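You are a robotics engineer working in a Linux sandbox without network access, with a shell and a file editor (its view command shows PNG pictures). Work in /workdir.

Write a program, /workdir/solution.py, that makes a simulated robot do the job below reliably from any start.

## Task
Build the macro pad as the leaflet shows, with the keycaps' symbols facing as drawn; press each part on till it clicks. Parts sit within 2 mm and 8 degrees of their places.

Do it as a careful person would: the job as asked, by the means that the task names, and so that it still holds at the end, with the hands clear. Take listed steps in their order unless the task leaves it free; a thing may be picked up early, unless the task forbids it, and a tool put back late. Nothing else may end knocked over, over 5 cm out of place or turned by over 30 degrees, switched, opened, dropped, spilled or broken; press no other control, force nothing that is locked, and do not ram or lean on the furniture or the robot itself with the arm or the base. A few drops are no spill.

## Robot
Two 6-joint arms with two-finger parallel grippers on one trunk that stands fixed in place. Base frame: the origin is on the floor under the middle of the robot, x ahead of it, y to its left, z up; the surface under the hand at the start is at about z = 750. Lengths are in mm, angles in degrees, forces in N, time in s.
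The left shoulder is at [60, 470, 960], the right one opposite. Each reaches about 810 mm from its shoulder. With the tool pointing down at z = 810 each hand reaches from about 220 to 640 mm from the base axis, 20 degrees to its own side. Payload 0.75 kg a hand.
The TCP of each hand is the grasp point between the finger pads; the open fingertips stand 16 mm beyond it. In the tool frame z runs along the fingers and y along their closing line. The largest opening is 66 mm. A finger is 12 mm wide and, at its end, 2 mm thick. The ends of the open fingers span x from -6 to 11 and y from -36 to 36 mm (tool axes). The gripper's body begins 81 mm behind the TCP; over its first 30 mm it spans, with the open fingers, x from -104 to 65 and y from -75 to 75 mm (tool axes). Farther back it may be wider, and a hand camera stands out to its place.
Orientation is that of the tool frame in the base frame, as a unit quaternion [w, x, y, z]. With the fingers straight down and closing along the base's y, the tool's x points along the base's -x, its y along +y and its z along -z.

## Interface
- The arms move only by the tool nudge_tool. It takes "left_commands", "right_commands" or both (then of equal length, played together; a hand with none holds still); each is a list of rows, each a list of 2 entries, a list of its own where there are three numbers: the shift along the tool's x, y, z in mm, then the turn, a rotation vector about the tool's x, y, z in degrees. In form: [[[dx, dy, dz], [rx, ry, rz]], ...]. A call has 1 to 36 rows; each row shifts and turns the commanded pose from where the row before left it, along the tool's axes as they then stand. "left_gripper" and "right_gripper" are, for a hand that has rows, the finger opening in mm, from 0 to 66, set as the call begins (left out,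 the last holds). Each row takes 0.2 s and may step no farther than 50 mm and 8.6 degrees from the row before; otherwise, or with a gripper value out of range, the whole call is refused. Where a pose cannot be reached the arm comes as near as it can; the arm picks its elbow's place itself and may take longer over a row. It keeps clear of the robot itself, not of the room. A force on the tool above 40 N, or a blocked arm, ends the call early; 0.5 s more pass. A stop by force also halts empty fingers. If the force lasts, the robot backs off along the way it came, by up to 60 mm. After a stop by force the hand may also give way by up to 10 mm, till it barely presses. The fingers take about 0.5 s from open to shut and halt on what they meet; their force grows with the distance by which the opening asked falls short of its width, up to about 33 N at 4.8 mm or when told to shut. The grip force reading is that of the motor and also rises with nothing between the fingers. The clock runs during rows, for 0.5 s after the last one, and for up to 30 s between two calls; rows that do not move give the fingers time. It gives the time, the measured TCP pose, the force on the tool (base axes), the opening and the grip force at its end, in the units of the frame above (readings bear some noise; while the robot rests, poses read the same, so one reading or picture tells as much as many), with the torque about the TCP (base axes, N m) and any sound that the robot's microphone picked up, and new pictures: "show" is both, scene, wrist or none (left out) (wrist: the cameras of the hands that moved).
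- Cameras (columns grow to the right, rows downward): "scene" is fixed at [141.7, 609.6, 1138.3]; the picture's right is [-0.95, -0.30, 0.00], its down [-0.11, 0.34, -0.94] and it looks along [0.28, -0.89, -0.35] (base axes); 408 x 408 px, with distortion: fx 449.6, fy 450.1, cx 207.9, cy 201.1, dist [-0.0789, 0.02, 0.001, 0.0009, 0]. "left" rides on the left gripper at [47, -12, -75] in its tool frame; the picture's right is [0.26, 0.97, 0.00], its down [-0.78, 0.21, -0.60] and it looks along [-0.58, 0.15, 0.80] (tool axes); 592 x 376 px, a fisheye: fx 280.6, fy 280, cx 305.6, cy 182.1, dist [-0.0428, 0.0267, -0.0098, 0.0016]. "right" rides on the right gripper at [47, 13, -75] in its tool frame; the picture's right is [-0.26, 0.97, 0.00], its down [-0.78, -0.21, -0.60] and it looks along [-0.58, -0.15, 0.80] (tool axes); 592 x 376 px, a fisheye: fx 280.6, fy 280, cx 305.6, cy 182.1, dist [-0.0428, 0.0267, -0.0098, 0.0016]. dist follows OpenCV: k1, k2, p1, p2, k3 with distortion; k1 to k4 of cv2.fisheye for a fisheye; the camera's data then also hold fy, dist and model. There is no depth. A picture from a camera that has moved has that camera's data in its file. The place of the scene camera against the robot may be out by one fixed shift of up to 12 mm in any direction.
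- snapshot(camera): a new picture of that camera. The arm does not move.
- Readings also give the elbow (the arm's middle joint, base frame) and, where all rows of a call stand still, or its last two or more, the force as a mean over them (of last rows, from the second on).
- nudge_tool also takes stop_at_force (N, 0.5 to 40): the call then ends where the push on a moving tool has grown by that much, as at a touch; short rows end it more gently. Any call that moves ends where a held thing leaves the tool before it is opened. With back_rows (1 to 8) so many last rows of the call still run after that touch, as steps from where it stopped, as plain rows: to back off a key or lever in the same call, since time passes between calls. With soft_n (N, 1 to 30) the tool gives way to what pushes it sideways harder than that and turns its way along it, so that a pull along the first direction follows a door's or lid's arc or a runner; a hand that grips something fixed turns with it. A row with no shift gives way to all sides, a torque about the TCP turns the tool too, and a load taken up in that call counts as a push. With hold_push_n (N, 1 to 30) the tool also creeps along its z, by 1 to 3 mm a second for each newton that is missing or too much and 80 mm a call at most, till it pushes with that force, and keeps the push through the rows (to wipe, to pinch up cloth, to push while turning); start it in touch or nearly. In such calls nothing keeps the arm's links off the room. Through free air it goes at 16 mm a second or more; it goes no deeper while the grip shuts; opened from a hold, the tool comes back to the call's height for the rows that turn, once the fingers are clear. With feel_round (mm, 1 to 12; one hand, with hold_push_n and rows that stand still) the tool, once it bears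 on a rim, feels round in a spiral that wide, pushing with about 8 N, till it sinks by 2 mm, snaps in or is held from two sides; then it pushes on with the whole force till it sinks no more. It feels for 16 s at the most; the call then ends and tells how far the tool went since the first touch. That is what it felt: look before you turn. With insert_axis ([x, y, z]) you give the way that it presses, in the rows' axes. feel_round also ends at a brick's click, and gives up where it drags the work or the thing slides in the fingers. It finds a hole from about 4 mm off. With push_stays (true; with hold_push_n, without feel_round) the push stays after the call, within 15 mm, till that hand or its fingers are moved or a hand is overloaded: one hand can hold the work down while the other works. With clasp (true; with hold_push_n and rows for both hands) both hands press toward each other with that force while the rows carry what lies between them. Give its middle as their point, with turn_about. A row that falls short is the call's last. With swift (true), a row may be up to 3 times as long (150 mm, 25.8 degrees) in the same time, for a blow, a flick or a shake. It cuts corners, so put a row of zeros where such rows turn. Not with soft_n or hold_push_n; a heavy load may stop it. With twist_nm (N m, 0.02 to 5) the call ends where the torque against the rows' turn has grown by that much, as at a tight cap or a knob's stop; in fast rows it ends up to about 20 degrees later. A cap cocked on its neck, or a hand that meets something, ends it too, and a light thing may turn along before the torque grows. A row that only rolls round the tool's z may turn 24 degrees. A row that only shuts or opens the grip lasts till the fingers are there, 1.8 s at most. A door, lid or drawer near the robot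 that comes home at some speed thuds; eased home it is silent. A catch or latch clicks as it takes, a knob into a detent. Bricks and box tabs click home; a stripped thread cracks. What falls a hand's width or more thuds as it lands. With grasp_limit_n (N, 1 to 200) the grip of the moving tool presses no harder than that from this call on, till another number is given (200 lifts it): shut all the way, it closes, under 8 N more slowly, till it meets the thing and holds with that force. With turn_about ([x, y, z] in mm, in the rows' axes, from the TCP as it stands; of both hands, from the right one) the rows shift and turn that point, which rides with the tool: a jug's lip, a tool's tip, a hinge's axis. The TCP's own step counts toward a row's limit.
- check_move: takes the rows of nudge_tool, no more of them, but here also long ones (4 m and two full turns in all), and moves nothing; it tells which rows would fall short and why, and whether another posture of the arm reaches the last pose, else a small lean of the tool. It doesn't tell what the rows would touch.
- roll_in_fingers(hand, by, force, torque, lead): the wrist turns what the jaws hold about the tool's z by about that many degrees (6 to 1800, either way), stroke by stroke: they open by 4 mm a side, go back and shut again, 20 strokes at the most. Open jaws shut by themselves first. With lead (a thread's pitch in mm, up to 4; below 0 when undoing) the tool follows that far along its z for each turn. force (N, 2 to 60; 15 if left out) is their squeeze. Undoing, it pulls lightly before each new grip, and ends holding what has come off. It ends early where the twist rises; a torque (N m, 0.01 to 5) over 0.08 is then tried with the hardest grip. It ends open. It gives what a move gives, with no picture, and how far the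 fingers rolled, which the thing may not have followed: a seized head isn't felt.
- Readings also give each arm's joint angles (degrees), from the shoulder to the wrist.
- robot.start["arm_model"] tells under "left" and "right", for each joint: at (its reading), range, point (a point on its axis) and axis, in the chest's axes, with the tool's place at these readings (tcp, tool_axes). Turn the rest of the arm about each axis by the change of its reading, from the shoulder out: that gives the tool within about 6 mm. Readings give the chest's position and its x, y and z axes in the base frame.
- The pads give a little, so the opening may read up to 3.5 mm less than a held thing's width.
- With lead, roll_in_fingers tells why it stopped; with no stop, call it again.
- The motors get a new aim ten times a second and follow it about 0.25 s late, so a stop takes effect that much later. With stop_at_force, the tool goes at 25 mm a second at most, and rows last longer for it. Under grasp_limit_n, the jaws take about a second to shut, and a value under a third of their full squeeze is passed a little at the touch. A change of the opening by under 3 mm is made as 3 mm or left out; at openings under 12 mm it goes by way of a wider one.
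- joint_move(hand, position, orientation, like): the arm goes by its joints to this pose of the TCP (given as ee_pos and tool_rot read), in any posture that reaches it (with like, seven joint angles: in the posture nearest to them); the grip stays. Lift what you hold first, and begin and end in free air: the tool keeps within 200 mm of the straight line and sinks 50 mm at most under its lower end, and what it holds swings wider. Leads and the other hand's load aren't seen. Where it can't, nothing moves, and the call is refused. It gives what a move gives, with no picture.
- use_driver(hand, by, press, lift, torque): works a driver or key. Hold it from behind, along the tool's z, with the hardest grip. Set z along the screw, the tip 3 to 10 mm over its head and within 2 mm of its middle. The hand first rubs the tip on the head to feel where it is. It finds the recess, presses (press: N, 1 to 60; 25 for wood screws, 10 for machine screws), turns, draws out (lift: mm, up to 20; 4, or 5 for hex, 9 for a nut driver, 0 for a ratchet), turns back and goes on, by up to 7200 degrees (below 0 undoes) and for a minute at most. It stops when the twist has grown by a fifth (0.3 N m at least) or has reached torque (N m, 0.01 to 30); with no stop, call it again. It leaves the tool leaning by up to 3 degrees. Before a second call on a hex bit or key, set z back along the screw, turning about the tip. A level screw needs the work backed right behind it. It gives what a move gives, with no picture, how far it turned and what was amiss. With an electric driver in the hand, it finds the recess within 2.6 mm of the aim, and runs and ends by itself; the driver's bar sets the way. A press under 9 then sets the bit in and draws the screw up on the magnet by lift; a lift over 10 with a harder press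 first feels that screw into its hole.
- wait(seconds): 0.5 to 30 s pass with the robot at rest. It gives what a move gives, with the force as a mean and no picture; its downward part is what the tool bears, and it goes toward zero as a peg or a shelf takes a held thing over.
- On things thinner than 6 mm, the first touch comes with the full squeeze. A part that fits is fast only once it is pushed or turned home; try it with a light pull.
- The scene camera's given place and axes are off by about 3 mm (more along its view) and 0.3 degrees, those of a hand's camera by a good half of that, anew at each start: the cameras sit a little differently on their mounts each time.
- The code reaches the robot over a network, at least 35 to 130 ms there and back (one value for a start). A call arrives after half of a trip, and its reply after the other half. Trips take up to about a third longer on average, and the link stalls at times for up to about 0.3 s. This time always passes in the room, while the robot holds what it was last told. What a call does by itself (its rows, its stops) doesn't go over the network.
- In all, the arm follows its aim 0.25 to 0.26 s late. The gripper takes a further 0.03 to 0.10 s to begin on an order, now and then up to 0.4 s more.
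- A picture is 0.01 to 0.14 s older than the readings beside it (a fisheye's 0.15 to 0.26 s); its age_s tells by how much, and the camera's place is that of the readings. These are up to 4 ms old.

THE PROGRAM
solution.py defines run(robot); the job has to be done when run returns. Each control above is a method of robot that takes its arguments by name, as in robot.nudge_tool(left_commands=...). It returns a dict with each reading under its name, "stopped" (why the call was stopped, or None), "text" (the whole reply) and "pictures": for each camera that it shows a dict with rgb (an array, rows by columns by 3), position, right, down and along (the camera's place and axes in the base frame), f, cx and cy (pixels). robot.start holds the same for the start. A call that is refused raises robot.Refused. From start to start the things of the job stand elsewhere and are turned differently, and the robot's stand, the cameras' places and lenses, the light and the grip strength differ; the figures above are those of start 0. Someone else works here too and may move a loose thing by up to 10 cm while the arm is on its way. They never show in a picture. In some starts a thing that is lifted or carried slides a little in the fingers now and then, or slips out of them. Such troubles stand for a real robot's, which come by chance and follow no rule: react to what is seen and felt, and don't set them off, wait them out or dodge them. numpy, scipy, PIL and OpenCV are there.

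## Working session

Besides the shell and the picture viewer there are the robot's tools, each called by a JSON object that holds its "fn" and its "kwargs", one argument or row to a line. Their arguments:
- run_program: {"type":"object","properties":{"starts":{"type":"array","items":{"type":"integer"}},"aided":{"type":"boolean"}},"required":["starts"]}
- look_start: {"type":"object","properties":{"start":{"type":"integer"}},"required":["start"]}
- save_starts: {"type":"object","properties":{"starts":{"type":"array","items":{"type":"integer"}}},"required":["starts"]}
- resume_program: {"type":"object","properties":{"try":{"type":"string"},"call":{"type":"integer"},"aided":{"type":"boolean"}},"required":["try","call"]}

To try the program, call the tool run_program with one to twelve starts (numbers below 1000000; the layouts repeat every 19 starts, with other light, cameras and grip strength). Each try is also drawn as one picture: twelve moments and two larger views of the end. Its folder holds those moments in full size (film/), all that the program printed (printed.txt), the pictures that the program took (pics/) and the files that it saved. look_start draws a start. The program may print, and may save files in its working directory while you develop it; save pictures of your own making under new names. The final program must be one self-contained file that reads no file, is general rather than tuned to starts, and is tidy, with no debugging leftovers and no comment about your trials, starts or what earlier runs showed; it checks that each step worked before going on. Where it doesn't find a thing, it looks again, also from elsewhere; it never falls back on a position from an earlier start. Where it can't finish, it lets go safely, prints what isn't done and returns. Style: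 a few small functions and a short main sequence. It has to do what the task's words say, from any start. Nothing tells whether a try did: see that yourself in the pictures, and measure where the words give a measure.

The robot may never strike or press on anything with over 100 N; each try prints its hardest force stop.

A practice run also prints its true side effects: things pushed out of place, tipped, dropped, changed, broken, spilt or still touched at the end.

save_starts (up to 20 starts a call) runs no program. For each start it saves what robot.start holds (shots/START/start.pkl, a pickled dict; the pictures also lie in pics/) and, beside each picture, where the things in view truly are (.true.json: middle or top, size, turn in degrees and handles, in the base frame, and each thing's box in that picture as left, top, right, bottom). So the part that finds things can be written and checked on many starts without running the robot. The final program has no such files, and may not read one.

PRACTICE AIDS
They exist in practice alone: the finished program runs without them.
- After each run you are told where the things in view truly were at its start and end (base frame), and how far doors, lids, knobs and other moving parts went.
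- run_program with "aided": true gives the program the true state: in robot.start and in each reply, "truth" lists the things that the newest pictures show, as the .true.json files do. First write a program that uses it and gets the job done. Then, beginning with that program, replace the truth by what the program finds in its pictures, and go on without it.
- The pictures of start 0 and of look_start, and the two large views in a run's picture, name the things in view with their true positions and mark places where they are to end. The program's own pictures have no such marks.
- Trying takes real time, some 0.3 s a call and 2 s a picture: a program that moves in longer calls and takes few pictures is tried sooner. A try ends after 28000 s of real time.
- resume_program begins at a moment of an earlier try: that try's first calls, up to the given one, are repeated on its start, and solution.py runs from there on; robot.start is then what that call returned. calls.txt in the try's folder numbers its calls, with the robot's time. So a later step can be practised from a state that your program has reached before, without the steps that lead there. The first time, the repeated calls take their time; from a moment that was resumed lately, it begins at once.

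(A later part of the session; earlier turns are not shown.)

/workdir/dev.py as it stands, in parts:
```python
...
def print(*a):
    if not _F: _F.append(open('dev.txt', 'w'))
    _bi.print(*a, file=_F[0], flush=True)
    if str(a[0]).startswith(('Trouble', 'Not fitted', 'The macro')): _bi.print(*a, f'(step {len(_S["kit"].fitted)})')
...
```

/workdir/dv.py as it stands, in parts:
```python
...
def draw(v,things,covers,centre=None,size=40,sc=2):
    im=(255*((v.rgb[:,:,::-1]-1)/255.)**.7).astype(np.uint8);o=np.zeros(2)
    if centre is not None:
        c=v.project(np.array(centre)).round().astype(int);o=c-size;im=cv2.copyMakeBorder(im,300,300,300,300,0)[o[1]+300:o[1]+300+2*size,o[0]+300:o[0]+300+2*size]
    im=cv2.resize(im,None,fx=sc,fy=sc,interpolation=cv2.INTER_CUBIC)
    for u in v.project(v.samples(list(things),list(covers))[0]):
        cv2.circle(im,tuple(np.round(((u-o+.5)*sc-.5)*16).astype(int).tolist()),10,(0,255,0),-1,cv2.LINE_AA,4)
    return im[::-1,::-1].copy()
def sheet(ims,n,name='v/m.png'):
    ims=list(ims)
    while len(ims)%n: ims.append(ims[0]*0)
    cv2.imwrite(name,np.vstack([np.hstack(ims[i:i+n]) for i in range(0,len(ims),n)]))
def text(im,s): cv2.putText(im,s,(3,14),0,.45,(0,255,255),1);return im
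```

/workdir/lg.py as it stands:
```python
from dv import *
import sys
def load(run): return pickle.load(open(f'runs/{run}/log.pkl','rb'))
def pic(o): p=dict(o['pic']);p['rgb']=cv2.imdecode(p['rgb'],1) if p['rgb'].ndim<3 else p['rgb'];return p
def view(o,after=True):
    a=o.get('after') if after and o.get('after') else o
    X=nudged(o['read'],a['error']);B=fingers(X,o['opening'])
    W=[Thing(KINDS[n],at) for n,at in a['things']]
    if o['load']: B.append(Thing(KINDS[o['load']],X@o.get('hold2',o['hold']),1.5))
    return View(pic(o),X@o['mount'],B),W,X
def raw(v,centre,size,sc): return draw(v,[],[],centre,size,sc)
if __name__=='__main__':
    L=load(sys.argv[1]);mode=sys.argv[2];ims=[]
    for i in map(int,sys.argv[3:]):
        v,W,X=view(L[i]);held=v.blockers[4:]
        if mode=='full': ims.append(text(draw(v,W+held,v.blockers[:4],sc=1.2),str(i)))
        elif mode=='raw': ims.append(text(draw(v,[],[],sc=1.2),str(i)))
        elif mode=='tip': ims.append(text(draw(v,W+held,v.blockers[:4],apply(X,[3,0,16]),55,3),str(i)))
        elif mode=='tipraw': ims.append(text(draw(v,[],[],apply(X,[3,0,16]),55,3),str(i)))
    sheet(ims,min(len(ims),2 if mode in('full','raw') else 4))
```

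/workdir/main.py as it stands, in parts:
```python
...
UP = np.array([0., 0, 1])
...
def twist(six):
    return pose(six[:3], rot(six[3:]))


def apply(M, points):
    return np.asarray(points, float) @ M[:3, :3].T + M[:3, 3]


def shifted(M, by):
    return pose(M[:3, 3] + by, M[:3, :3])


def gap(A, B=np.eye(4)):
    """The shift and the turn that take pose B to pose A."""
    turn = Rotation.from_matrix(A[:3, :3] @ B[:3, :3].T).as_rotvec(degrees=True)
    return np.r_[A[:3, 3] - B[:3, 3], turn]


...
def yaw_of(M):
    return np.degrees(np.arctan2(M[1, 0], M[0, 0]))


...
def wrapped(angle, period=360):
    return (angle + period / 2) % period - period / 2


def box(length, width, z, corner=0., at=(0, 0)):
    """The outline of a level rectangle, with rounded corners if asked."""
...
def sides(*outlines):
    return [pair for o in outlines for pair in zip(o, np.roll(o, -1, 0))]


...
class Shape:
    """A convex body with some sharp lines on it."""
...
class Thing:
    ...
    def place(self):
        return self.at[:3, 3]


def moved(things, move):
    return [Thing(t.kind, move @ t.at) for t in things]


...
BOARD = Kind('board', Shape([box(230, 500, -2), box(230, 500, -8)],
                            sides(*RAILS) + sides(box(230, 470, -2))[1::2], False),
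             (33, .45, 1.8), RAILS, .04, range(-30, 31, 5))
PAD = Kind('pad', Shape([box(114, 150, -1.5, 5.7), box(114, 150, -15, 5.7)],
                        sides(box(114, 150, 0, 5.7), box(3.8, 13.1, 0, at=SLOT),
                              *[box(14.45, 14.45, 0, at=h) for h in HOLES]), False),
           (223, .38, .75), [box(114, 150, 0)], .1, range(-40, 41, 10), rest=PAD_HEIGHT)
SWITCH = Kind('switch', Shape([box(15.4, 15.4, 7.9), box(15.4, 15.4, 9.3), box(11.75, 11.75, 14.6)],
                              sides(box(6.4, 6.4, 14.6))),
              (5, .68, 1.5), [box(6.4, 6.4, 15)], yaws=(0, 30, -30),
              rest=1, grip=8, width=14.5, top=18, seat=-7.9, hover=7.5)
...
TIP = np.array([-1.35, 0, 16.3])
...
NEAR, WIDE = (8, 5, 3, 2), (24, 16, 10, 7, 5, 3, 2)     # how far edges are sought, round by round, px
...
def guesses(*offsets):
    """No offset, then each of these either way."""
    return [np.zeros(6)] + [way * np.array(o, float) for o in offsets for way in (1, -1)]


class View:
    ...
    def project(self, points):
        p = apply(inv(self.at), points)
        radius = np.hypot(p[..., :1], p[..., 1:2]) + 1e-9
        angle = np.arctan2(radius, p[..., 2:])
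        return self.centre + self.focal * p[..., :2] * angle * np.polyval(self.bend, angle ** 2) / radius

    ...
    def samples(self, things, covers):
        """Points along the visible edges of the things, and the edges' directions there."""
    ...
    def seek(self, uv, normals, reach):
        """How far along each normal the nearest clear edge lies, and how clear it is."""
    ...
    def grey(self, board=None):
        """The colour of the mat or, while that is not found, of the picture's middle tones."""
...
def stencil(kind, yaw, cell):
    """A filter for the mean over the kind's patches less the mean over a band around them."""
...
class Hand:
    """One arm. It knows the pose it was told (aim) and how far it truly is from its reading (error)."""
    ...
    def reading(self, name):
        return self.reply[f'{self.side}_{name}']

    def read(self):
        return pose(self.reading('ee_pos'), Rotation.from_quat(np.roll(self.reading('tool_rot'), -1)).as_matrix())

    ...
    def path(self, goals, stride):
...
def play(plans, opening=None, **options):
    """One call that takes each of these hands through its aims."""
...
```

```bash
cd /workdir && python t23.py '027_*' display 260; python t23.py '027_*' knob 230; python t23.py '027_*' keycap 130 | head -60
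```

```text
19 0 dis Gr16.0(11.5,3,'fast')z11.0 [-0.5,-0.7,9.6 p-1 r4 y2 z9] Pfe:1.,18sF P20:-0.2,2sT
25 0 dis Gr16.0(11.5,3,'slow')z10.7 [-0.2,-0.1,8.1 p3 r3 y4 z10] Pfe:4.3,18sF P20:1.5,3sF !click Gr16.0(11.5,3,'slow')z10.1 [0.6,0.0,9.5 p-18 r4 y6 z8] Pfe:6.,18sF P20:5.7,2sF !click Gr16.0(11.5,3,'slow')z7.8 P6:-8.2,1sF
25 0 dis Gr16.0(11.5,3,'fast')z11.8 [-0.1,-0.7,8.2 p3 r3 y4 z10] Pfe:4.,18sF P20:4.,2sF !click P6:-11.9,2sF
26 14 dis Gl15.9(11.5,3,'fast')z11.4 [-0.2,-0.1,8.2 p-9 r7 y-3 z10] Pfe:0.1,18sF P20:-1.,2sT
27 0 dis Gr15.6(11.5,3,'fast')z12.4 [-0.0,0.1,8.4 p-6 r5 y3 z11] Pfe:0.5,5sF P20:-0.4,2sF !click Gr15.9(11.5,3,'fast')z11.3 [-0.4,-0.2,10.0 p-9 r4 y5 z10] Pfe:0.8,18sF P20:-0.1,2sT
32 13 dis Gl15.6(11.5,3,'slow')z11.9 [0.4,0.2,9.2 p6 r4 y-4 z12] Pfe:-0.3,8sT
35 0 dis !t was
35 0 dis !t was
35 0 dis Gl15.8(11.5,3,'fast')z11.4 [1.6,-2.3,9.1 p-7 r-4 y-0 z4] Pfe:7.5,3sT
19 1 sma Gr18.5(6,3,'fast')z5.3 [0.4,0.4,13.6 p-1 r-2 y3 z3] Pfe:-4.6,7sT
19 2 lar Gr28.4(6,3,'fast')z6.3 [-0.5,0.4,13.3 p3 r-1 y2 z6] Pfe:-7.1,11sT
25 0 sma Gr18.4(6,3,'fast')z5.7 [-0.2,0.2,14.1 p1 r-0 y3 z2] Pfe:-3.6,6sT
25 1 lar Gr28.4(6,3,'slow')z5.4 [0.2,-0.7,12.1 p4 r-0 y1 z6] Pfe:-6.6,5sT
26 15 sma Gl18.5(6,3,'fast')z6.0 [-0.4,0.4,13.6 p-2 r0 y-4 z4] Pfe:3.2,10sT
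26 16 lar Gl28.5(6,3,'slow')z5.7 [0.4,0.1,12.0 p1 r-4 y-3 z4] Pfe:4.9,4sF P20:4.9,2sF !click Gl28.1(6,3,'slow')z4.0 [0.1,-0.4,14.5 p-1 r-8 y-5 z3] Pfe:-5.6,9sT
27 1 sma Gr18.5(6,3,'fast')z6.0 !t was Gr18.5(6,3,'fast')z6.0 [0.0,0.4,13.4 p-2 r-2 y4 z5] Pfe:-7.7,4sF P20:-7.8,2sF !click Gr15.3(6,3,'fast')z4.6 P6:-20.,2sF
27 1 sma !t was
27 1 lar !t was
27 1 lar Gl28.3(6,3,'fast')z6.0 !t was Gl28.3(6,3,'fast')z6.0 P6:-20.9,1sF
27 1 lar Gl28.6(6,3,'slow')z6.2 [-0.2,-0.3,13.5 p-4 r-2 y-2 z4] Pfe:-5.9,6sT
32 14 sma Gr18.2(6,3,'fast')z6.6 [-0.4,0.2,12.1 p5 r1 y2 z3] Pfe:-4.4,13sF P20:-4.1,2sF !click Gr17.5(6,3,'fast')z2.5 [-0.6,0.2,13.9 p1 r-2 y4 z0] Pfe:-2.5,19sF P20:-2.4,2sF !click Gr17.5(6,3,'fast')z0.5 P6:-22.7,2sF
32 14 sma Gr18.2(6,3,'slow')z5.0 [0.3,-0.3,12.6 p-4 r-2 y3 z3] Pfe:-4.2,8sF P20:-4.3,3sF P20:-3.7,2sF !click P6:-25.3,2sF !FORCE !FORCE
35 1 sma !t was
35 1 sma Gl18.7(6,3,'slow')z5.3 [0.2,-0.3,14.2 p-1 r0 y-3 z3] Pfe:-5.1,8sT
35 2 lar Gl28.6(6,3,'fast')z6.8 [-0.1,0.3,14.0 p-1 r-2 y-2 z5] Pfe:1.3,12sT
19 10 gre Gr16.7(2,1.5,'slow')z1.7 [-0.3,-0.4,5.1 p0 r1 y1 z5] Pfe:-2.9,18sF P20:-3.9,2sT
19 11 yel !FORCE
19 11 yel !FORCE
19 11 yel Gr16.7(2,3,'slow')z2.7 [-0.0,-0.4,6.8 p2 r2 y3 z5] Pfe:-3.,18sF P20:-4.8,2sT
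19 12 ora Gr16.4(2,1.5,'fast')z1.6 [-0.4,-0.6,4.6 p2 r1 y1 z5] Pfe:-3.5,18sT
19 13 red !FORCE
19 13 red Gr16.2(2,1.5,'fast')z1.7 [0.0,0.2,4.3 p1 r1 y0 z7] Pfe:-6.1,8sT
19 14 pur Gr16.2(2,1.5,'fast')z2.1 [0.2,-0.0,6.8 p3 r1 y2 z5] Pfe:-3.2,4sT
19 15 blu !FORCE
19 15 blu !FORCE
19 15 blu !FORCE
19 15 tea !FORCE
19 15 tea !FORCE
19 15 tea !FORCE
20 8 gre Gr16.8(2,3,'fast')z1.6 [-0.3,-0.1,4.2 p-1 r-5 y2 z2] Pfe:-4.5,8sT
20 9 yel Gr16.5(2,1.5,'fast')z1.4 [0.4,0.2,3.5 p-1 r-5 y1 z8] Pfe:-1.1,6sT
20 10 ora !t was
20 10 ora Gr16.5(2,1.5,'slow')z2.3 [-0.0,-0.0,5.2 p2 r2 y1 z5] Pfe:-5.2,10sT
20 11 red !FORCE
20 11 red !FORCE
20 11 red !FORCE
20 11 whi Gr16.5(2,1.5,'slow')z2.8 [0.3,0.4,6.5 p1 r0 y0 z3] Pfe:-2.4,6sT
20 12 pur Gr16.5(2,1.5,'fast')z1.6 [0.2,0.3,4.6 p1 r1 y1 z4] Pfe:-3.3,9sT
20 13 blu !FORCE
20 13 blu !FORCE
20 13 blu !FORCE
20 13 tea !FORCE
20 13 tea !FORCE
20 13 tea !FORCE !FORCE !FORCE !FORCE
22 6 yel Gr16.5(2,1.5,'fast')z1.7 [-0.5,0.4,5.1 p0 r3 y1 z5] Pfe:-3.8,18sF P20:-4.6,2sT
22 7 ora Gr16.5(2,1.5,'fast')z2.0 [-0.1,0.3,4.8 p1 r2 y1 z6] Pfe:-5.3,15sT
22 8 red !FORCE
22 8 red Gr16.5(2,3,'slow')z2.0 [-0.5,0.3,5.2 p-2 r-0 y3 z3] Pfe:-3.7,10sT
22 9 pur Gr16.5(2,3,'slow')z1.3 [0.3,0.2,7.6 p-2 r0 y4 z1] Pfe:-1.,7sT
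22 10 blu Gr16.5(2,3,'slow')z1.9 [-0.4,-0.3,5.6 p1 r2 y3 z4] Pfe:-4.7,11sT
22 11 tea Gr17.2(2,1.5,'slow')z3.3 [-0.3,-0.1,5.7 p-0 r4 y8 z5] Pfe:-8.9,18sF P20:-10.1,2sF !click Gr16.5(2,1.5,'slow')z4.7 [0.5,-
22 11 tea !FORCE !issed !FORCE !issed
25 9 gre Gr16.5(2,3,'slow')z1.5 [0.6,-0.5,7.4 p-1 r-1 y3 z4] Pfe:-2.5,10sT
25 10 yel !FORCE
25 10 yel !FORCE
25 10 yel Gr16.3(2,1.5,'fast')z2.0 !LEFT P6:-25.1,2sF !issed !issed !issed
26 8 gre Gr16.3(2,1.5,'slow')z1.8 [-0.6,-0.5,5.4 p-0 r1 y2 z5] Pfe:-4.2,18sT
26 9 yel Gr16.6(2,3,'fast')z2.4 [-0.4,-0.3,6.7 p2 r3 y2 z4] Pfe:-4.3,7sT
26 10 ora !FORCE
26 10 ora Gr16.6(2,3,'slow')z1.6 [0.0,0.3,5.8 p2 r1 y3 z5] Pfe:-4.2,7sT
26 11 red Gr16.6(2,1.5,'slow')z2.7 [-0.1,0.0,4.7 p0 r1 y2 z9] Pfe:-5.,11sT
26 12 whi Gr16.3(2,3,'slow')z2.0 [0.0,-0.7,6.2 p-1 r-1 y2 z2] Pfe:-1.2,11sT
26 13 pur Gr16.6(2,3,'slow')z2.3 [0.2,0.4,6.6 p3 r2 y4 z5] Pfe:-4.3,10sT
26 14 blu !FORCE
26 14 blu !FORCE
26 14 blu !FORCE
26 14 tea !FORCE
26 14 tea !FORCE
26 14 tea !FORCE
27 10 gre Gr16.4(2,1.5,'slow')z2.0 !t was Gr16.4(2,1.5,'slow')z2.0 [-0.0,0.5,6.0 p-1 r1 y2 z6] Pfe:-5.6,4sT
27 11 yel !FORCE
27 11 yel Gr16.4(2,3,'fast')z1.8 !LEFT Gr0.0(2,3,'fast')z1.8 !found
27 11 ora Gr16.1(2,3,'slow')z2.0 [0.2,0.3,5.8 p2 r1 y5 z7] Pfe:-6.,10sT
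27 12 red Gr16.4(2,1.5,'fast')z1.2 !t was Gr16.4(2,1.5,'fast')z1.2 [-0.3,-0.2,5.3 p-1 r2 y2 z6] Pfe:-6.,14sT !found
27 13 whi Gr16.1(2,3,'fast')z2.0 [-0.3,0.3,6.4 p-1 r-0 y3 z3] Pfe:-2.1,8sT
```

View /workdir/start0/pics/000_scene.png

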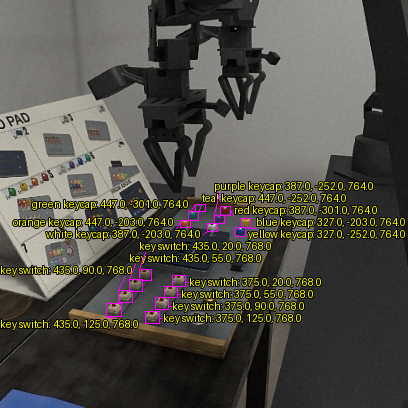

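```bash
cd /workdir && cat > t33.py <<'E'
from lg import *
ims=[]
for run,i in [('028_start41',62),('028_start41',63),('028_start43',52),('028_start46',104),('028_start40',129),('028_start43',142),('028_start50',87),('028_start50',131)]:
    L=load(run);v,W,X=view(L[i])
    ims.append(text(draw(v,W,v.blockers[:4],apply(X,[3,0,16]),50,3),f'{run} {i}'))
    ims.append(draw(v,[],[],apply(X,[3,0,16]),50,3))
sheet(ims,4)
E
python t33.py; grep -h "TEXT" runs/028_start4[36]/dev.txt | sed 's/[-0-9.]\+/N/g' | sort | uniq -c | sort -rn | cut -c1-220
```

```text
     24    TEXT stopped in row N (left hand): the force on the tool changed by as much as was asked; the commanded pose now lies on the row's line, as far along as the tool got
     19    TEXT heard: snap
     14    TEXT the left tool went since the first touch: [N, N, N]
      5    TEXT the right tool went since the first touch: [N, N, N]
      4    TEXT stopped in row N (right hand): it sank and bears again, or is held from two sides; the commanded pose is now the measured one
      2    TEXT stopped in row N (left hand): it sank and bears again, or is held from two sides; the commanded pose is now the measured one
      1    TEXT stopped in row N (right hand): the force on the tool changed by as much as was asked; the commanded pose now lies on the row's line, as far along as the tool got
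```

View /workdir/v/m.png

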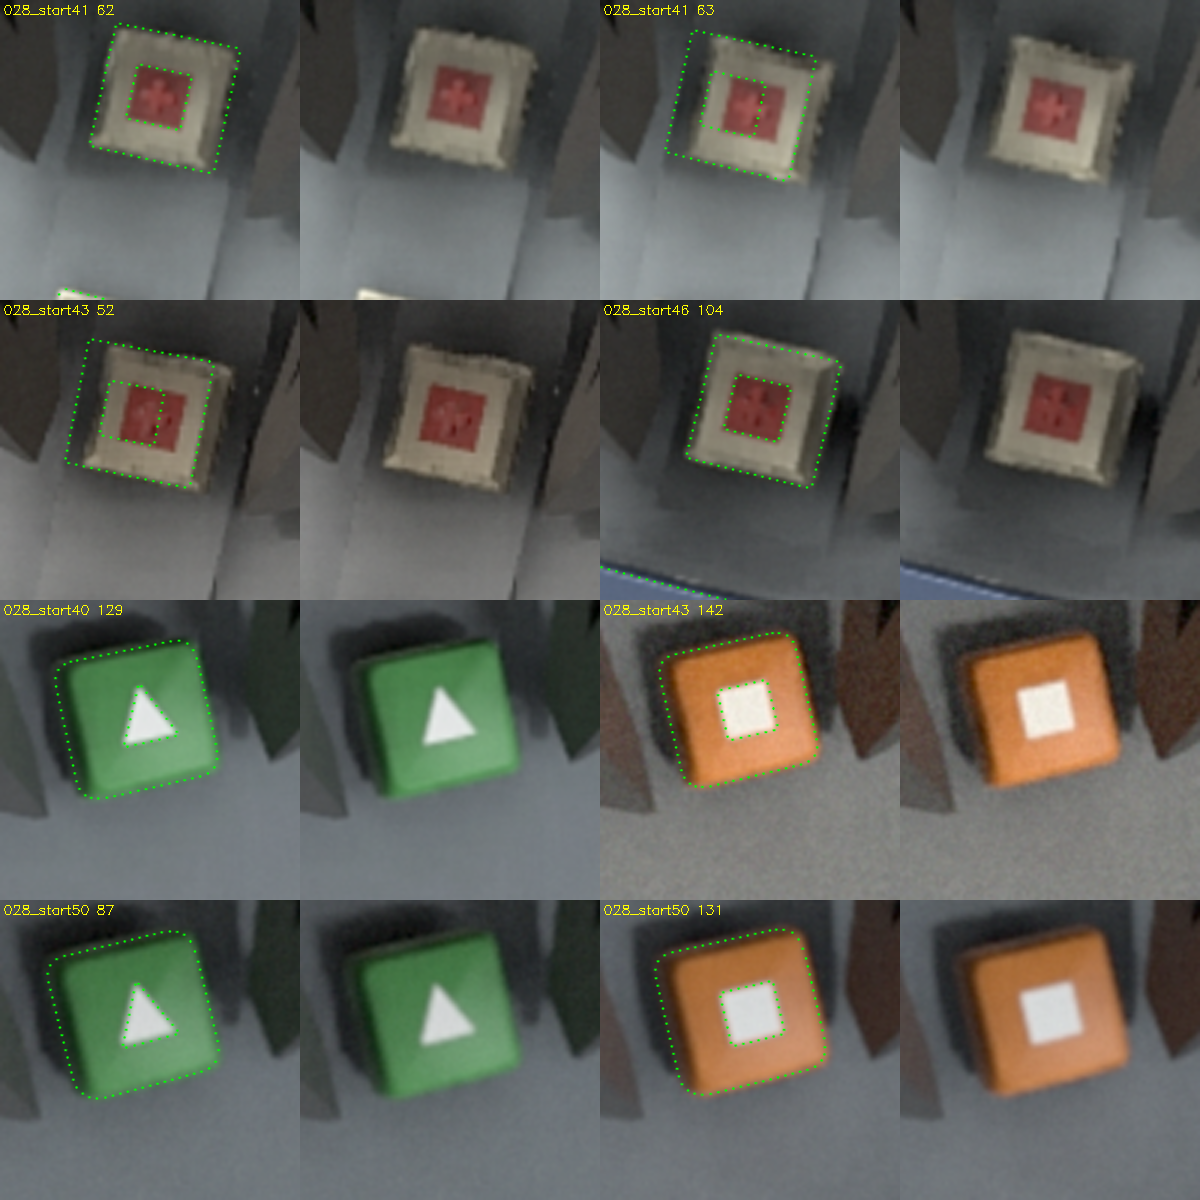

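```bash
cd /workdir && nproc && cat > t34.py <<'E'
from lg import *
import main, multiprocessing as mp
def align2(self, things, covers, frame, freedom, reaches=NEAR, start=np.zeros(6), least=20):
    def move(x): return frame @ twist(x) @ inv(frame)
    def miss(x): return ((self.project(apply(move(x), points)) - uv) * normals).sum(1) - offset
    x, prior = start, np.diag(1 / np.square(freedom))
    for reach in reaches:
        points, along = self.samples(moved(things, move(x)), covers)
        if len(points) < least: return None
        uv = self.project(points);rng=norm(points-self.at[:3,3],axis=1)
        normals = (self.project(points + .1 * along) - uv)[:, ::-1] * [1, -1]
        normals /= norm(normals, axis=1, keepdims=True) + 1e-9
        offset, clarity = self.seek(uv, normals, reach)
        points = apply(inv(move(x)), points)
        rest = miss(x)
        J = np.transpose([(miss(x + .01 * e) - rest) / .01 for e in np.eye(6)])
        for _ in range(4):
            weight = clarity ** 2 / (1 + (4 * rest / reach) ** 2) / (.5 + reach / 5) ** 2
            step = -np.linalg.solve(J.T @ (J * weight[:, None]) + prior, J.T @ (weight * rest) + prior @ x)
            x, rest = x + step, rest + J @ step
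    return x,[np.mean((np.abs(rest) < t) & (clarity > 0)) for t in (.7,np.maximum(.7,100/rng))]+[np.mean((np.abs(rest) < np.maximum(.7,100/rng))*clarity)]
S0=SWITCH.shape
solid=[box(15.4, 15.4, 7.9), box(15.4, 15.4, 9.3), box(11.75, 11.75, 14.6)]
S1=Shape(solid,sides(box(6.4, 6.4, 14.6),box(11.75,11.75,14.6)))
def job(run):
    L=load(run);out=[]
    for i,o in enumerate(L):
        if o['load'] or 'after' not in o or o['opening']>40 or o['opening']<20: continue
        v,W,X=view(o,False);tip=apply(X,TIP)
        P=min([t for t in W if t.kind not in (PAD,BOARD)],key=lambda t:norm(t.place-tip))
        d=tip-P.place
        if norm(d[:2])>6 or d[2]>13: continue
        if P.kind is not SWITCH and 'keycap' not in P.kind.name: continue
        row=[]
        for S in ([S0,S1] if P.kind is SWITCH else [P.kind.shape]):
            P.kind.shape=S
            R=[align2(v,[P],v.blockers,P.at,(3,3,1 if P.kind is SWITCH else .01,.01,.01,6),NEAR,s) for s in guesses([3,0,0,0,0,0],[0,3,0,0,0,0])]
            row.append([np.r_[r[0][:3],r[1]] for r in R])
        SWITCH.shape=S0
        out.append((run,i,P.kind is SWITCH,np.array(row)))
    return out
if __name__=='__main__':
    runs=[f[5:-8] for f in sorted(glob.glob('runs/02[78]*/log.pkl'))]
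    O=sum(mp.Pool(4).map(job,runs),[]);pickle.dump(O,open('o34.pkl','wb'))
    for sw,k in [(True,0),(True,1),(False,0)]:
        A=np.array([o[3][k] for o in O if o[2]==sw]);print('switch' if sw else 'cap',k,len(A))
        good=norm(A[:,0,:2],axis=1)<1.3;print(' zero-start small move',good.mean());A=A[good]
        wrong=norm(A[:,:,:2]-A[:,:1,:2],axis=2)>1.2
        for m in (3,4,5):
            r=A[:,0,m];w=(A[:,:,m]*wrong).max(1)
            print('  metric',m,'right',np.percentile(r,[1,5,50]),'wrong',np.percentile(w,[50,95,99]),'margin',np.percentile(r-w,[0,1,5,25]))
        print('  z',A[:,0,2].mean(),A[:,0,2].std())
E
python t34.py
```

```text
2
switch 0 311
 zero-start small move 0.9678456591639871
  metric 3 right [0.55 0.68 0.79] wrong [0.71 0.85 0.9 ] margin [-0.17 -0.16 -0.09  0.02]
  metric 4 right [0.7  0.76 0.87] wrong [0.79 0.92 0.95] margin [-0.23 -0.18 -0.1   0.01]
  metric 5 right [0.67 0.74 0.87] wrong [0.72 0.89 0.95] margin [-0.3  -0.23 -0.14  0.08]
  z -0.14313821669868898 0.7438099332522663
switch 1 311
 zero-start small move 0.9742765273311897
  metric 3 right [0.54 0.6  0.72] wrong [0.61 0.74 0.8 ] margin [-0.29 -0.24 -0.15  0.08]
  metric 4 right [0.63 0.71 0.83] wrong [0.71 0.85 0.91] margin [-0.28 -0.24 -0.15  0.09]
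  metric 5 right [0.56 0.63 0.79] wrong [0.62 0.81 0.88] margin [-0.33 -0.27 -0.21  0.14]
  z -0.7627682769710938 0.7587659802896513
cap 0 119
 zero-start small move 0.9495798319327731
  metric 3 right [0.38 0.47 0.61] wrong [0.49 0.62 0.73] margin [-0.39 -0.16 -0.05  0.07]
  metric 4 right [0.51 0.6  0.73] wrong [0.58 0.7  0.83] margin [-0.38 -0.22  0.02  0.08]
  metric 5 right [0.5  0.59 0.72] wrong [0.53 0.66 0.75] margin [-0.46 -0.2   0.04  0.11]
  z 7.168432845362771e-05 0.0001509807767679124
```

```bash
cd /workdir && cat > t35.py <<'E'
from lg import *
from t34 import align2
import main, multiprocessing as mp
def peak(self,part,board,cell=.5,half=50):
    kind=part.kind;z=part.place[2]
    xy = part.place[:2] + cell * (np.mgrid[:2 * half, :2 * half].transpose(1, 2, 0)-half)
    uv = self.project(np.dstack([xy, np.full(xy.shape[:2], z + kind.patches[0][0, 2])]))
    flat = cv2.remap(self.rgb / self.grey(board), uv.astype(np.float32), None, cv2.INTER_LINEAR)
    hue, saturation, value = cv2.split(cv2.cvtColor(flat + 1e-3, cv2.COLOR_RGB2HSV))
    h, s, v = kind.colour
    alike = np.exp(-.5 * ((wrapped(hue - h) * s / 6) ** 2 + ((saturation - s) / .16) ** 2 + (np.log(value / v) / .45) ** 2))
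    score = cv2.filter2D(alike, -1, stencil(kind, yaw_of(part.at), cell), borderType=cv2.BORDER_CONSTANT)
    score[norm(xy-part.place[:2],axis=2)>7]=-1
    i=np.unravel_index(score.argmax(),score.shape)
    return xy[i]-part.place[:2],score[i]
def job(run):
    L=load(run);out=[]
    for i,o in enumerate(L):
        if o['load'] or 'after' not in o or o['opening']>45 or o['opening']<20: continue
        v,W,X=view(o,True);tip=apply(X,TIP)
        Q=[t for t in W if t.kind not in (PAD,BOARD)]
        if not Q: continue
        P=min(Q,key=lambda t:norm((t.place-tip)[:2]))
        d=tip-P.place
        if norm(d[:2])>10: continue
        B=[t for t in W if t.kind is BOARD][0]
        p,s=peak(v,P,B)
        f=(3,3,.01,.01,.01,6)
        a=align2(v,[P],v.blockers,P.at,f,NEAR,np.zeros(6));b=align2(v,[P],v.blockers,P.at,f,NEAR,np.r_[(P.at[:3,:3].T@np.r_[p,0])[:2],0,0,0,0])
        if a is None or b is None: continue
        out.append((run,i,P.kind.name,np.r_[d[2],p,s,a[0][:2],a[1][1],b[0][:2],b[1][1]]))
    return out
if __name__=='__main__':
    runs=[f[5:-8] for f in sorted(glob.glob('runs/02[78]*/log.pkl'))]
    O=sum(mp.Pool(2).map(job,runs),[]);pickle.dump(O,open('o35.pkl','wb'))
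    for k in ('switch','keycap','display','knob'):
      for lo,hi in ((0,14),(14,40),(40,200)):
        A=np.array([o[3] for o in O if k in o[2] and lo<o[3][0]<=hi])
        if not len(A): continue
        print(k,lo,len(A),'peak-fit',np.percentile(norm(A[:,1:3]-A[:,7:9],axis=1),[50,90,99]),'score',np.percentile(A[:,3],[1,10,50]),'differ',(norm(A[:,4:6]-A[:,7:9],axis=1)>1).mean().round(3),'match',np.percentile(A[:,9],[1,5,50]))
E
python t35.py
```

```text
switch 0 317 peak-fit [0.01 0.06 0.5 ] score [0.05 0.11 0.24] differ 0.107 match [0.65 0.73 0.87]
switch 14 161 peak-fit [0.   0.01 0.11] score [0.09 0.16 0.32] differ 0.012 match [0.72 0.85 0.96]
switch 40 148 peak-fit [0.01 0.02 1.44] score [0.25 0.32 0.5 ] differ 0.02 match [0.71 0.82 0.96]
keycap 0 123 peak-fit [0.39 0.56 0.69] score [0.53 0.56 0.61] differ 0.0 match [0.58 0.62 0.75]
keycap 14 99 peak-fit [0.52 0.85 1.  ] score [0.53 0.58 0.64] differ 0.0 match [0.63 0.65 0.83]
keycap 40 100 peak-fit [0.32 0.56 0.82] score [0.61 0.64 0.68] differ 0.01 match [0.68 0.77 0.92]
display 0 11 peak-fit [0.5  0.98 1.35] score [0.01 0.06 0.09] differ 1.0 match [0.36 0.38 0.5 ]
display 14 8 peak-fit [1.52 2.14 3.05] score [0.01 0.01 0.13] differ 0.75 match [0.36 0.37 0.47]
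display 40 9 peak-fit [1.58 2.53 2.89] score [0.1  0.17 0.33] differ 0.778 match [0.41 0.48 0.66]
knob 0 23 peak-fit [0.01 0.36 0.5 ] score [0.02 0.04 0.31] differ 0.0 match [0.76 0.8  0.95]
knob 14 15 peak-fit [0.44 0.66 4.31] score [0.01 0.1  0.26] differ 0.2 match [0.14 0.37 0.91]
knob 40 15 peak-fit [0.18 0.71 0.89] score [0.04 0.12 0.28] differ 0.0 match [0.38 0.38 0.91]
```

```bash
cd /workdir && grep -h -A22 "=====.*display" runs/027_start{19,25,35}/dev.txt | grep -E "look|=====|hold" | cut -c1-170 | head -50; diff <(grep -A3 "^DISPLAY" main_v2.py) <(grep -A3 "^DISPLAY" main.py)
```

```text
===== 0 display [42.  23.5] c16 [(479, 'right'), (573, 'left')]
  look#7 c19 t=41 [0.89, 0.79] err [-1.7  1.5  0.7  1.5  0.2 -1.4] display [294.5 -70.6 754.5] 0.3 tip [-3.9  3.8 76.8]
  look#8 c21 t=44 [0.89, 0.8] err [-1.3  1.5  0.4  1.6 -0.  -1.6] display [294.4 -70.6 754.5] 0.1 tip [ 1.   5.3 29.2]
  look#9 c26 t=48 [0.82, 0.7] err [-1.1  1.9  2.2  1.   0.1 -1.7] display [294.3 -70.2 754.5] -0.3 tip [ 0.5  2.4 12.9]
  look#10 c30 t=52 [0.78, 0.69] err [-1.   2.2  2.4  0.6  0.5 -1.8] display [294.1 -70.1 754.5] -0.6 tip [ 0.1  1.9 11. ]
  look#11 c34 t=58 [0.9, 1.0] err [-1.   0.5  1.   1.3  0.3 -1. ] pad [392.4 -91.  772.3] -0.1 tip 
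     hold 0.78 [-1.3 -1.2 54.2  8.4  1.4 -0.6] tip [0.3 1.9 8.4] open 16.0 key switch [435.0, 20.0, 768.0] yaw -90.0 tilt 0
  look#12 c36 t=61 [0.9, 0.97] err [-1.3  0.4  1.   1.4  0.1 -1.3] pad [392.4 -91.  772.3] -0.1 tip 
     hold 0.8 [-0.2 -1.2 19.9  4.3  2.2 -0.6] tip [0.5 2.2 8.9] open 16.0 key switch [435.0, 20.0, 768.0] yaw -90.0 tilt 0
  look#13 c43 t=67 [0.9, 0.98] err [-1.2  0.2  0.9  1.5 -0.1 -1.3] pad [392.3 -91.  772.3] -0.1 tip 
     hold 0.82 [-0.5 -0.7  9.6 -1.   3.7  0.6] tip [0.7 2.4 9.1] open 16.0 key switch [435.0, 20.0, 768.0] yaw -90.0 tilt 0
===== 1 small knob [ 22 -47] c47 [(474, 'right'), (486, 'right'), (595, 'left'), (611, 'left')]
  look#14 c49 t=94 [0.88, 0.94] err [-3.2  0.5  2.4  1.6  0.9 -1.3] small knob [307.8  59.  754.5] -0.9 tip [-1.2 -0.9 78.9]
  look#15 c51 t=97 [0.84, 0.91] err [-2.6  0.7  2.3  1.8  0.8 -1.3] small knob [307.3  59.1 754.5] -0.9 tip [ 6.1  4.3 26.1]
===== 0 display [42.  23.5] c45 [(451, 'right'), (572, 'left')]
  look#13 c48 t=94 [0.83, 0.78] err [ 2.1  0.8  2.1  0.4 -0.1 -1.2] display [272.6 -85.  757.3] -1.0 tip [ 3.3 -0.7 74.9]
  look#14 c50 t=97 [0.79, 0.85] err [ 2.6  0.5  2.7  0.1 -0.3 -1.4] display [272.3 -84.9 757.3] -0.8 tip [ 5.6  3.4 29.4]
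  look#15 c60 t=106 [0.8, 0.8] err [ 2.7  0.3  3.7  0.   0.1 -1.5] display [272.2 -84.6 757.3] -1.3 tip [ 0.5  1.9 12.6]
  look#16 c65 t=110 [0.78, 0.74] err [ 2.6  0.7  2.7 -0.1  0.2 -1.7] display [272.1 -84.5 757.3] -1.4 tip [-0.1  3.7 10.7]
  look#17 c70 t=118 [0.83, 1.0] err [ 1.4 -0.7  3.   0.8 -0.3 -1. ] pad [ 370.1 -106.5  775.1] -0.7 tip 
     hold 0.73 [-3.2 -3.9 54.6 -1.5  1.7  0.9] tip [ 0.4  3.6 10.4] open 16.0 key switch [411.0, 1.0, 768.0] yaw -90.0 tilt 0
  look#18 c72 t=121 [0.86, 0.98] err [ 2.1 -0.5  2.9  0.7 -0.1 -1.1] pad [ 370.1 -106.5  775.1] -0.7 tip 
     hold 0.78 [-1.2 -1.6 19.3  1.4  2.7  0.5] tip [ 0.5  3.5 10.5] open 16.0 key switch [411.0, 1.0, 768.0] yaw -90.0 tilt 0
  look#19 c83 t=130 [0.89, 0.98] err [ 2.  -0.6  2.7  0.7 -0.1 -1.2] pad [ 370.  -106.5  775.1] -0.7 tip 
     hold 0.82 [-0.2 -0.1  8.1  2.7  3.1  0.3] tip [ 0.5  3.5 10.1] open 16.0 key switch [411.0, 1.0, 768.0] yaw -90.0 tilt 0
===== 0 display [42.  23.5] c205 [(452, 'right'), (573, 'left')]
  look#60 c208 t=377 [0.75, 0.75] err [ 2.8  0.9  1.8  0.1 -0.3 -1.2] display [274.4 -80.5 757.4] -1.8 tip [ 0.8  1.7 75.7]
  look#61 c210 t=380 [0.81, 0.84] err [ 3.2  0.3  2.3 -0.1 -0.7 -1.5] display [274.2 -80.6 757.4] -1.7 tip [ 2.6  4.2 29.9]
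  look#62 c222 t=390 [0.75, 0.73] err [ 3.5  0.1  3.8 -0.2 -0.2 -1.5] display [274.  -80.2 757.4] -2.1 tip [ 0.6  1.9 12.7]
  look#63 c228 t=396 [0.72, 0.78] err [ 3.2  0.7  3.8 -0.6 -0.  -1.8] display [273.8 -79.9 757.4] -2.4 tip [ 0.4  3.2 11.9]
  look#64 c232 t=402 [0.88, 1.0] err [ 2.7 -0.7  2.8  0.4 -0.1 -1.1] pad [ 371.  -106.3  775.2] -0.9 tip 
     hold 0.73 [-4.  -3.  51.8  1.7  2.7  1. ] tip [ 0.4  3.7 10.6] open 16.0 key switch [411.0, 2.0, 768.0] yaw -90.0 tilt 0
  look#65 c234 t=405 [0.9, 0.98] err [ 2.5 -0.8  2.5  0.5 -0.  -1.2] pad [ 371.  -106.3  775.2] -0.9 tip 
     hold 0.8 [-2.9 -2.1 18.3  2.6  2.9 -0.3] tip [ 0.5  3.6 10.6] open 16.0 key switch [411.0, 2.0, 768.0] yaw -90.0 tilt 0
  look#66 c247 t=416 [0.89, 0.97] err [ 2.8 -1.   2.6  0.4 -0.1 -1.3] pad [ 371.  -106.3  775.2] -0.9 tip 
     hold 0.83 [-0.1 -0.7  8.2  2.6  3.  -0.1] tip [ 0.5  3.7 10.4] open 16.0 key switch [411.0, 2.0, 768.0] yaw -90.0 tilt 0
===== 0 display [42.  23.5] c42 [(467, 'left'), (571, 'right')]
  look#12 c45 t=86 [0.75, 0.71] err [ 0.9  1.4  1.4 -1.2  2.4  4.8] display [284.1  68.8 755.1] 0.4 tip [ 1.   1.4 74.9]
  look#13 c47 t=89 [0.71, 0.37] err [ 1.8  1.6  1.7 -0.9  2.4  5. ] display [284.1  68.8 755.1] 0.4 tip [ 4.7 -3.1 29.6]
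===== 0 display [42.  23.5] c70 [(468, 'left'), (570, 'right')]
  look#22 c72 t=139 [0.8, 0.7] err [ 0.9  0.7  1.1 -1.2  2.4  4.5] display [284.2  68.1 755. ] -0.2 tip [ 2.   0.6 77.4]
  look#23 c74 t=141 [0.71, 0.42] err [ 1.6  0.9  1.3 -0.6  2.2  4.8] display [284.2  68.1 755. ] -0.2 tip [ 4.5 -3.4 29.6]
===== 0 display [42.  23.5] c97 [(468, 'left'), (570, 'right')]
  look#32 c99 t=190 [0.82, 0.78] err [ 1.1  1.   1.1 -1.1  2.2  4.4] display [284.6  68.3 755. ] -0.0 tip [ 3.8  1.7 74.5]
  look#33 c101 t=193 [0.74, 0.72] err [ 2.1  1.   0.8 -0.6  2.3  4.7] display [284.7  68.2 755. ] 0.4 tip [ 5.7 -3.7 29.5]
  look#34 c107 t=198 [0.71, 0.64] err [ 2.5  1.   1.1 -0.8  1.8  5. ] display [284.5  68.2 755. ] -0.2 tip [ 0.3 -2.5 11.4]
  look#35 c111 t=205 [0.95, 1.0] err [ 1.1  2.1  2.  -1.7  2.2  4.1] pad [382.5  48.6 772.8] 0.2 tip 
     hold 0.66 [ 0.1  0.9 56.7 -0.8 -0.9 -0.4] tip [-0.8 -0.9  6.8] open 15.8 key switch [426.0, 159.0, 768.0] yaw -90.0 tilt 0
  look#36 c113 t=207 [0.95, 1.0] err [ 1.6  2.1  1.9 -1.6  2.2  4.2] pad [382.5  48.6 772.8] 0.1 tip 
     hold 0.63 [ 2.7  0.1 23.6  2.2 -1.4 -1.1] tip [-0.9 -1.1  6.4] open 15.8 key switch [426.0, 159.0, 768.0] yaw -90.0 tilt 0
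4c4
<                symmetry=180, grip=11.5, width=15.6, seat=-6.3, hover=9)
---
>                symmetry=180, grip=10, width=15.8, top=16.3, seat=-6.3, hover=9)
```

```bash
cd /workdir && cat > t33.py <<'E'
from lg import *
ims=[]
for run,i in [('027_start35',13),('027_start35',34),('027_start35',36),('027_start25',14),('027_start25',16),('027_start25',19)]:
    L=load(run);v,W,X=view(L[i])
    ims.append(text(draw(v,W+v.blockers[4:],v.blockers[:4],apply(X,[3,0,18]),100,1.5),f'{run} {i}'))
    ims.append(draw(v,[],[],apply(X,[3,0,18]),100,1.5))
sheet(ims,4)
E
python t33.py
```

```text
(no output)
```

View /workdir/v/m.png

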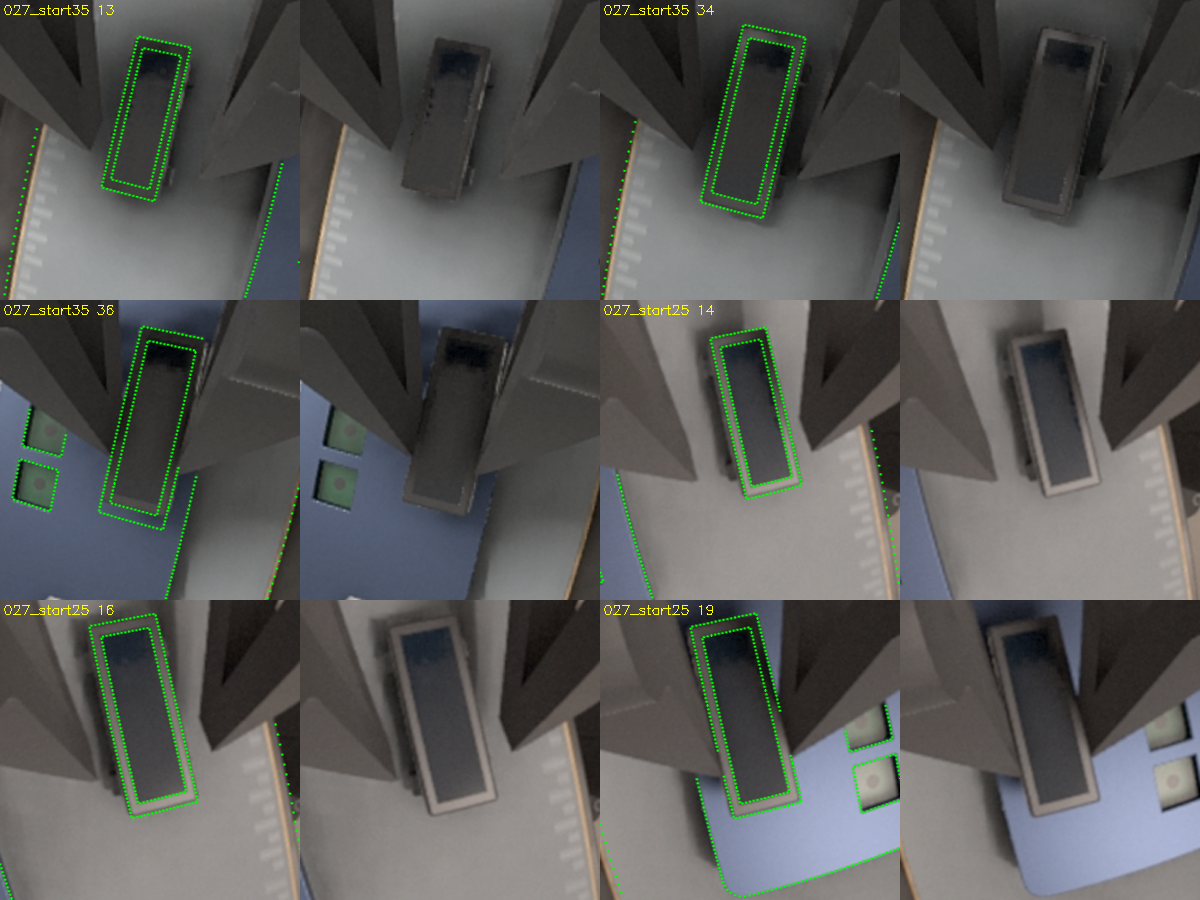

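```bash
cd /workdir && grep -E "settle|PUSH.*feel|went since" runs/028_start50/dev.txt | sed -E 's/.*lag/lag/; s/.*PUSH.*\] (\[.*\]).*dt/   FEEL \1 dt/; s/.*first touch/   went/' | head -75 | paste -sd' ' | fold -w 220
```

```text
lag [ 1.   0.7 -0.9] lag [-1.   3.  -4.7]    went: [0.2, -0.2, 0.0]    FEEL [4.3, -1.9, 9.9] dt 17.8 clicked False lag [ 3.  -3.7 13.1] lag [-3.4  2.6 -5.4] lag [-2.6  1.  -6.3]    went: [0.2, 0.0, -0.1]    FEEL [7.0, -4
.6, 7.5] dt 17.8 clicked False lag [ 3.1 -2.3 12.1] lag [ 0.1  0.3 -1.6] lag [-0.2  3.4 -1. ] lag [-1.4  2.  -3.7]    went: [0.9, 1.5, -0.2]    FEEL [-5.4, -3.5, 14.0] dt 17.7 clicked False lag [1.2 0.7 3.2] lag [-0.6  3
.9 -5.8] lag [-1.4  2.2 -6.8]    went: [1.1, 1.4, -0.3]    FEEL [-9.4, -3.2, 10.5] dt 17.8 clicked False lag [ 2.7 -3.6 13.6] lag [ 0.6  1.9 -4.1] lag [-1.1  1.5 -5.2]    went: [0.2, -0.1, 0.0]    FEEL [4.2, -1.8, 9.1] d
t 17.7 clicked False lag [-0.7  1.  -2.2] lag [ 0.4  0.2 -1.4] lag [-0.8  2.  -5.1]    went: [0.0, 3.4, -0.2]    FEEL [-8.3, 4.8, 11.5] dt 17.7 clicked False lag [-1.3  2.4 -4.3] lag [-0.   0.4 -2.6] lag [-1.6  2.9 -5.6]
 lag [-0.7 -0.8 -0.6]    went: [0.0, 2.1, -0.2]    FEEL [-8.7, -0.7, 8.5] dt 17.8 clicked False lag [-4.1  1.2 -5.2] lag [-2.4  2.1 -4.4] lag [ 0.5  0.1 -1.9]    went: [-0.6, 2.0, 0.0]    FEEL [0.4, -5.3, 6.9] dt 17.9 cl
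icked False lag [-2.3 -0.6  0.5] lag [ 2.7 -3.7 -2.9] lag [ 2.3 -2.9 -2. ] lag [ 0.8 -3.7 -6. ]    went: [-0.8, -0.6, -1.3]    FEEL [-3.5, -2.5, 1.8] dt 8.1 clicked True lag [-2.  -2.9 -2.3] lag [-1.  -3.4 -1.3] lag [ 1.
4 -2.4 -2.4]    went: [-0.6, -0.8, -1.2]    FEEL [1.1, 2.1, 0.6] dt 8.0 clicked True lag [ 1.3 -3.4 -4.2] lag [ 1.2 -3.8 -3.4]
```

```bash
cd /workdir && cat > probe.py <<'E'

def run(robot):
    np.set_printoptions(suppress=True, precision=1, linewidth=200)
    h = Hand(robot, 'left')
    h.aim = shifted(h.read(), [-2.7, 1.4, -4.6])
    def rep(tag, r):
        h.reply = r
        extra = [l[:230] for l in r['text'].split('\n') if not l.startswith(('left_', 'right_', 'clock', 'chest', 'left joints', 'right joints', 'stops so far')) and l.strip()]
        print(tag, round(r['clock'], 1), h.read()[:3, 3], 'lag', gap(h.aim, h.read()), 'F', h.reading('contact_force'), h.reading('wrist_torque'), extra)
    rep('up', play({h: h.path([shifted(h.aim, [0, 0, 60])], 10)}))
    print(sorted(h.reply))
    for by in ([20, 0, 0], [-20, 0, 0], [0, 20, 0], [0, -20, 0], [0, 0, -20]):
        rep(str(by), play({h: h.path([shifted(h.aim, by)], 10)}))
    try:
        r = robot.joint_move(hand='left', position=h.reading('ee_pos'), orientation=h.reading('tool_rot'), like=None if 0 else h.reading('joint angles'))
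        h.aim = h.read(); rep('joint', r)
    except Exception as e: print('joint', e)
    try:
        r = robot.nudge_tool(left_commands=[[[0, 0, 0], [0, 0, 1]]] * 5, twist_nm=.02); rep('twist', r); h.aim = h.read()
    except Exception as e: print('twist', e)
    rep('back', play({h: h.path([shifted(h.aim, [0, 0, -25])], 10)}, 0))
    try:
        down = (-UP @ h.aim[:3, :3]).tolist()
        r = robot.nudge_tool(left_commands=[[[0, 0, 0], [0, 0, 0]]] * 20, hold_push_n=15, insert_axis=down); rep('hold', r)
        r = robot.nudge_tool(left_commands=[[[0, 0, 0], [0, 0, 0]]] * 3); rep('after', r)
    except Exception as e: print('hold', e)
E
cat main.py probe.py > solution.py
```

```text
(no output)
```

{"fn": "resume_program", "kwargs": {
  "try": "028_start45",
  "call": 319
}}

```text
start 45: the program ran to its end; ended at 589 s after 11 calls; force stops 0; side effects: pad switch5 is still touched; picture: runs/031_start45/film.png
truly, at the start (base frame, mm): key switch middle [435.0, 226.0, 768.0], turned -90.0 degrees; key switch middle [435.0, 191.0, 768.0], turned -90.0 degrees; key switch middle [435.0, 156.0, 768.0], turned -90.0 degrees; key switch middle [435.0, 121.0, 768.0], turned -90.0 degrees; key switch middle [375.0, 226.0, 768.0], turned -90.0 degrees; key switch middle [375.0, 191.0, 768.0], turned -90.0 degrees; key switch middle [375.0, 156.0, 768.0], turned -90.0 degrees; key switch middle [375.0, 121.0, 768.0], turned -90.0 degrees; red keycap middle [387.0, -201.0, 764.0], turned -90.0 degrees; orange keycap middle [447.0, -103.0, 764.0], turned -90.0 degrees; yellow keycap middle [327.0, -152.0, 764.0], turned -90.0 degrees; green keycap middle [447.0, -201.0, 764.0], turned -90.0 degrees; teal keycap middle [447.0, -152.0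, 764.0], turned -90.0 degrees; blue keycap middle [327.0, -103.0, 764.0], turned -90.0 degrees; purple keycap middle [387.0, -152.0, 764.0], turned -90.0 degrees; white keycap middle [387.0, -103.0, 764.0], turned -90.0 degrees
truly, at the end (base frame, mm): key switch middle [401.0, 63.0, 777.0], turned -90.0 degrees; key switch middle [438.0, 189.0, 770.0], turned -90.0 degrees; key switch middle [436.0, 154.0, 768.0], turned -90.0 degrees; key switch middle [436.0, 119.0, 768.0], turned -90.0 degrees; key switch middle [401.0, 44.0, 777.0], turned -89.0 degrees; key switch middle [377.0, 188.0, 768.0], turned -88.0 degrees; key switch middle [376.0, 154.0, 768.0], turned -90.0 degrees; key switch middle [376.0, 119.0, 768.0], turned -90.0 degrees; red keycap middle [388.0, -202.0, 764.0], turned -90.0 degrees; orange keycap middle [448.0, -104.0, 764.0], turned -90.0 degrees; yellow keycap middle [328.0, -153.0, 764.0], turned -90.0 degrees; green keycap middle [448.0, -202.0, 764.0], turned -90.0 degrees; teal keycap middle [448.0, -153.0, 764.0], turned -90.0 degrees; blue keycap middle [328.0, -104.0, 764.0], turned -90.0 degrees; purple keycap middle [388.0, -153.0, 764.0], turned -90.0 degrees; white keycap middle [388.0, -104.0, 764.0], turned -90.0 degrees
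up 574.1 [376.  202.7 832.3] lag [ 1.4 -0.8  6.2 -0.9 -1.4 -0.4] F [0.8, -0.3, -6.3] [0.01, -0.19, 0.12] []
['chest axes', 'chest position', 'clock', "left joints allow a turn about the tool's z of", 'left_contact_force', 'left_ee_pos', 'left_elbow', 'left_finger_force', 'left_joint angles', 'left_opening', 'left_tool_rot', 'left_wrist_torque', 'pictures', 'right_contact_force', 'right_ee_pos', 'right_elbow', 'right_finger_force', 'right_joint angles', 'right_opening', 'right_tool_rot', 'right_wrist_torque', 'stopped', 'text']
[20, 0, 0] 575.1 [396.6 201.  841.4] lag [ 0.8  0.9 -2.9 -0.3 -0.1 -0.1] F [-6.3, 2.5, 1.8] [-0.03, -0.2, 0.17] []
[-20, 0, 0] 576.1 [379.9 202.4 834.1] lag [-2.5 -0.5  4.4 -0.7 -1.2 -0.1] F [9.0, -3.6, -4.2] [0.0, 0.21, -0.17] []
[0, 20, 0] 577.1 [380.  220.5 834.4] lag [-2.6  1.5  4.1 -0.7 -0.7 -0.2] F [7.2, -2.9, -6.1] [0.13, -0.25, 0.09] []
[0, -20, 0] 578.0 [375.6 202.  838.7] lag [ 1.8 -0.1 -0.2 -0.3 -0.7  0. ] F [-4.2, 2.1, 1.6] [-0.09, 0.24, -0.09] []
[0, 0, -20] 579.0 [379.8 200.4 824. ] lag [-2.4  1.5 -5.6 -0.1 -0.1 -0.1] F [-0.8, 1.7, 3.8] [-0.03, 0.21, -0.17] []
joint 579.8 [379.4 200.8 822.3] lag [ 0.4 -0.4  1.7 -0.1 -0.1 -0.1] F [-0.4, 0.3, 3.3] [0.02, -0.06, 0.08] []
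twist 582.2 [377.8 201.6 820.8] lag [ 2.  -1.2  3.2 -0.4  2.3  4.3] F [-0.7, -0.2, 2.0] [0.13, -0.22, 0.07] []
back 583.4 [378.9 201.2 797.4] lag [-1.1  0.4 -1.6  0.   0.2  0.3] F [1.6, -0.8, 4.0] [-0.02, 0.16, -0.18] []
hold 588.0 [380.2 199.3 792.6] lag [-2.4  2.3  3.2  1.1  0.3 -0.2] F [-5.1, 5.5, 16.7] [-0.1, 0.09, -0.07] []
after 589.1 [380.2 199.4 792.5] lag [-2.4  2.2  3.3  1.1  0.3 -0.2] F [-4.5, 5.4, 18.1] [-0.08, 0.08, -0.03] []
```

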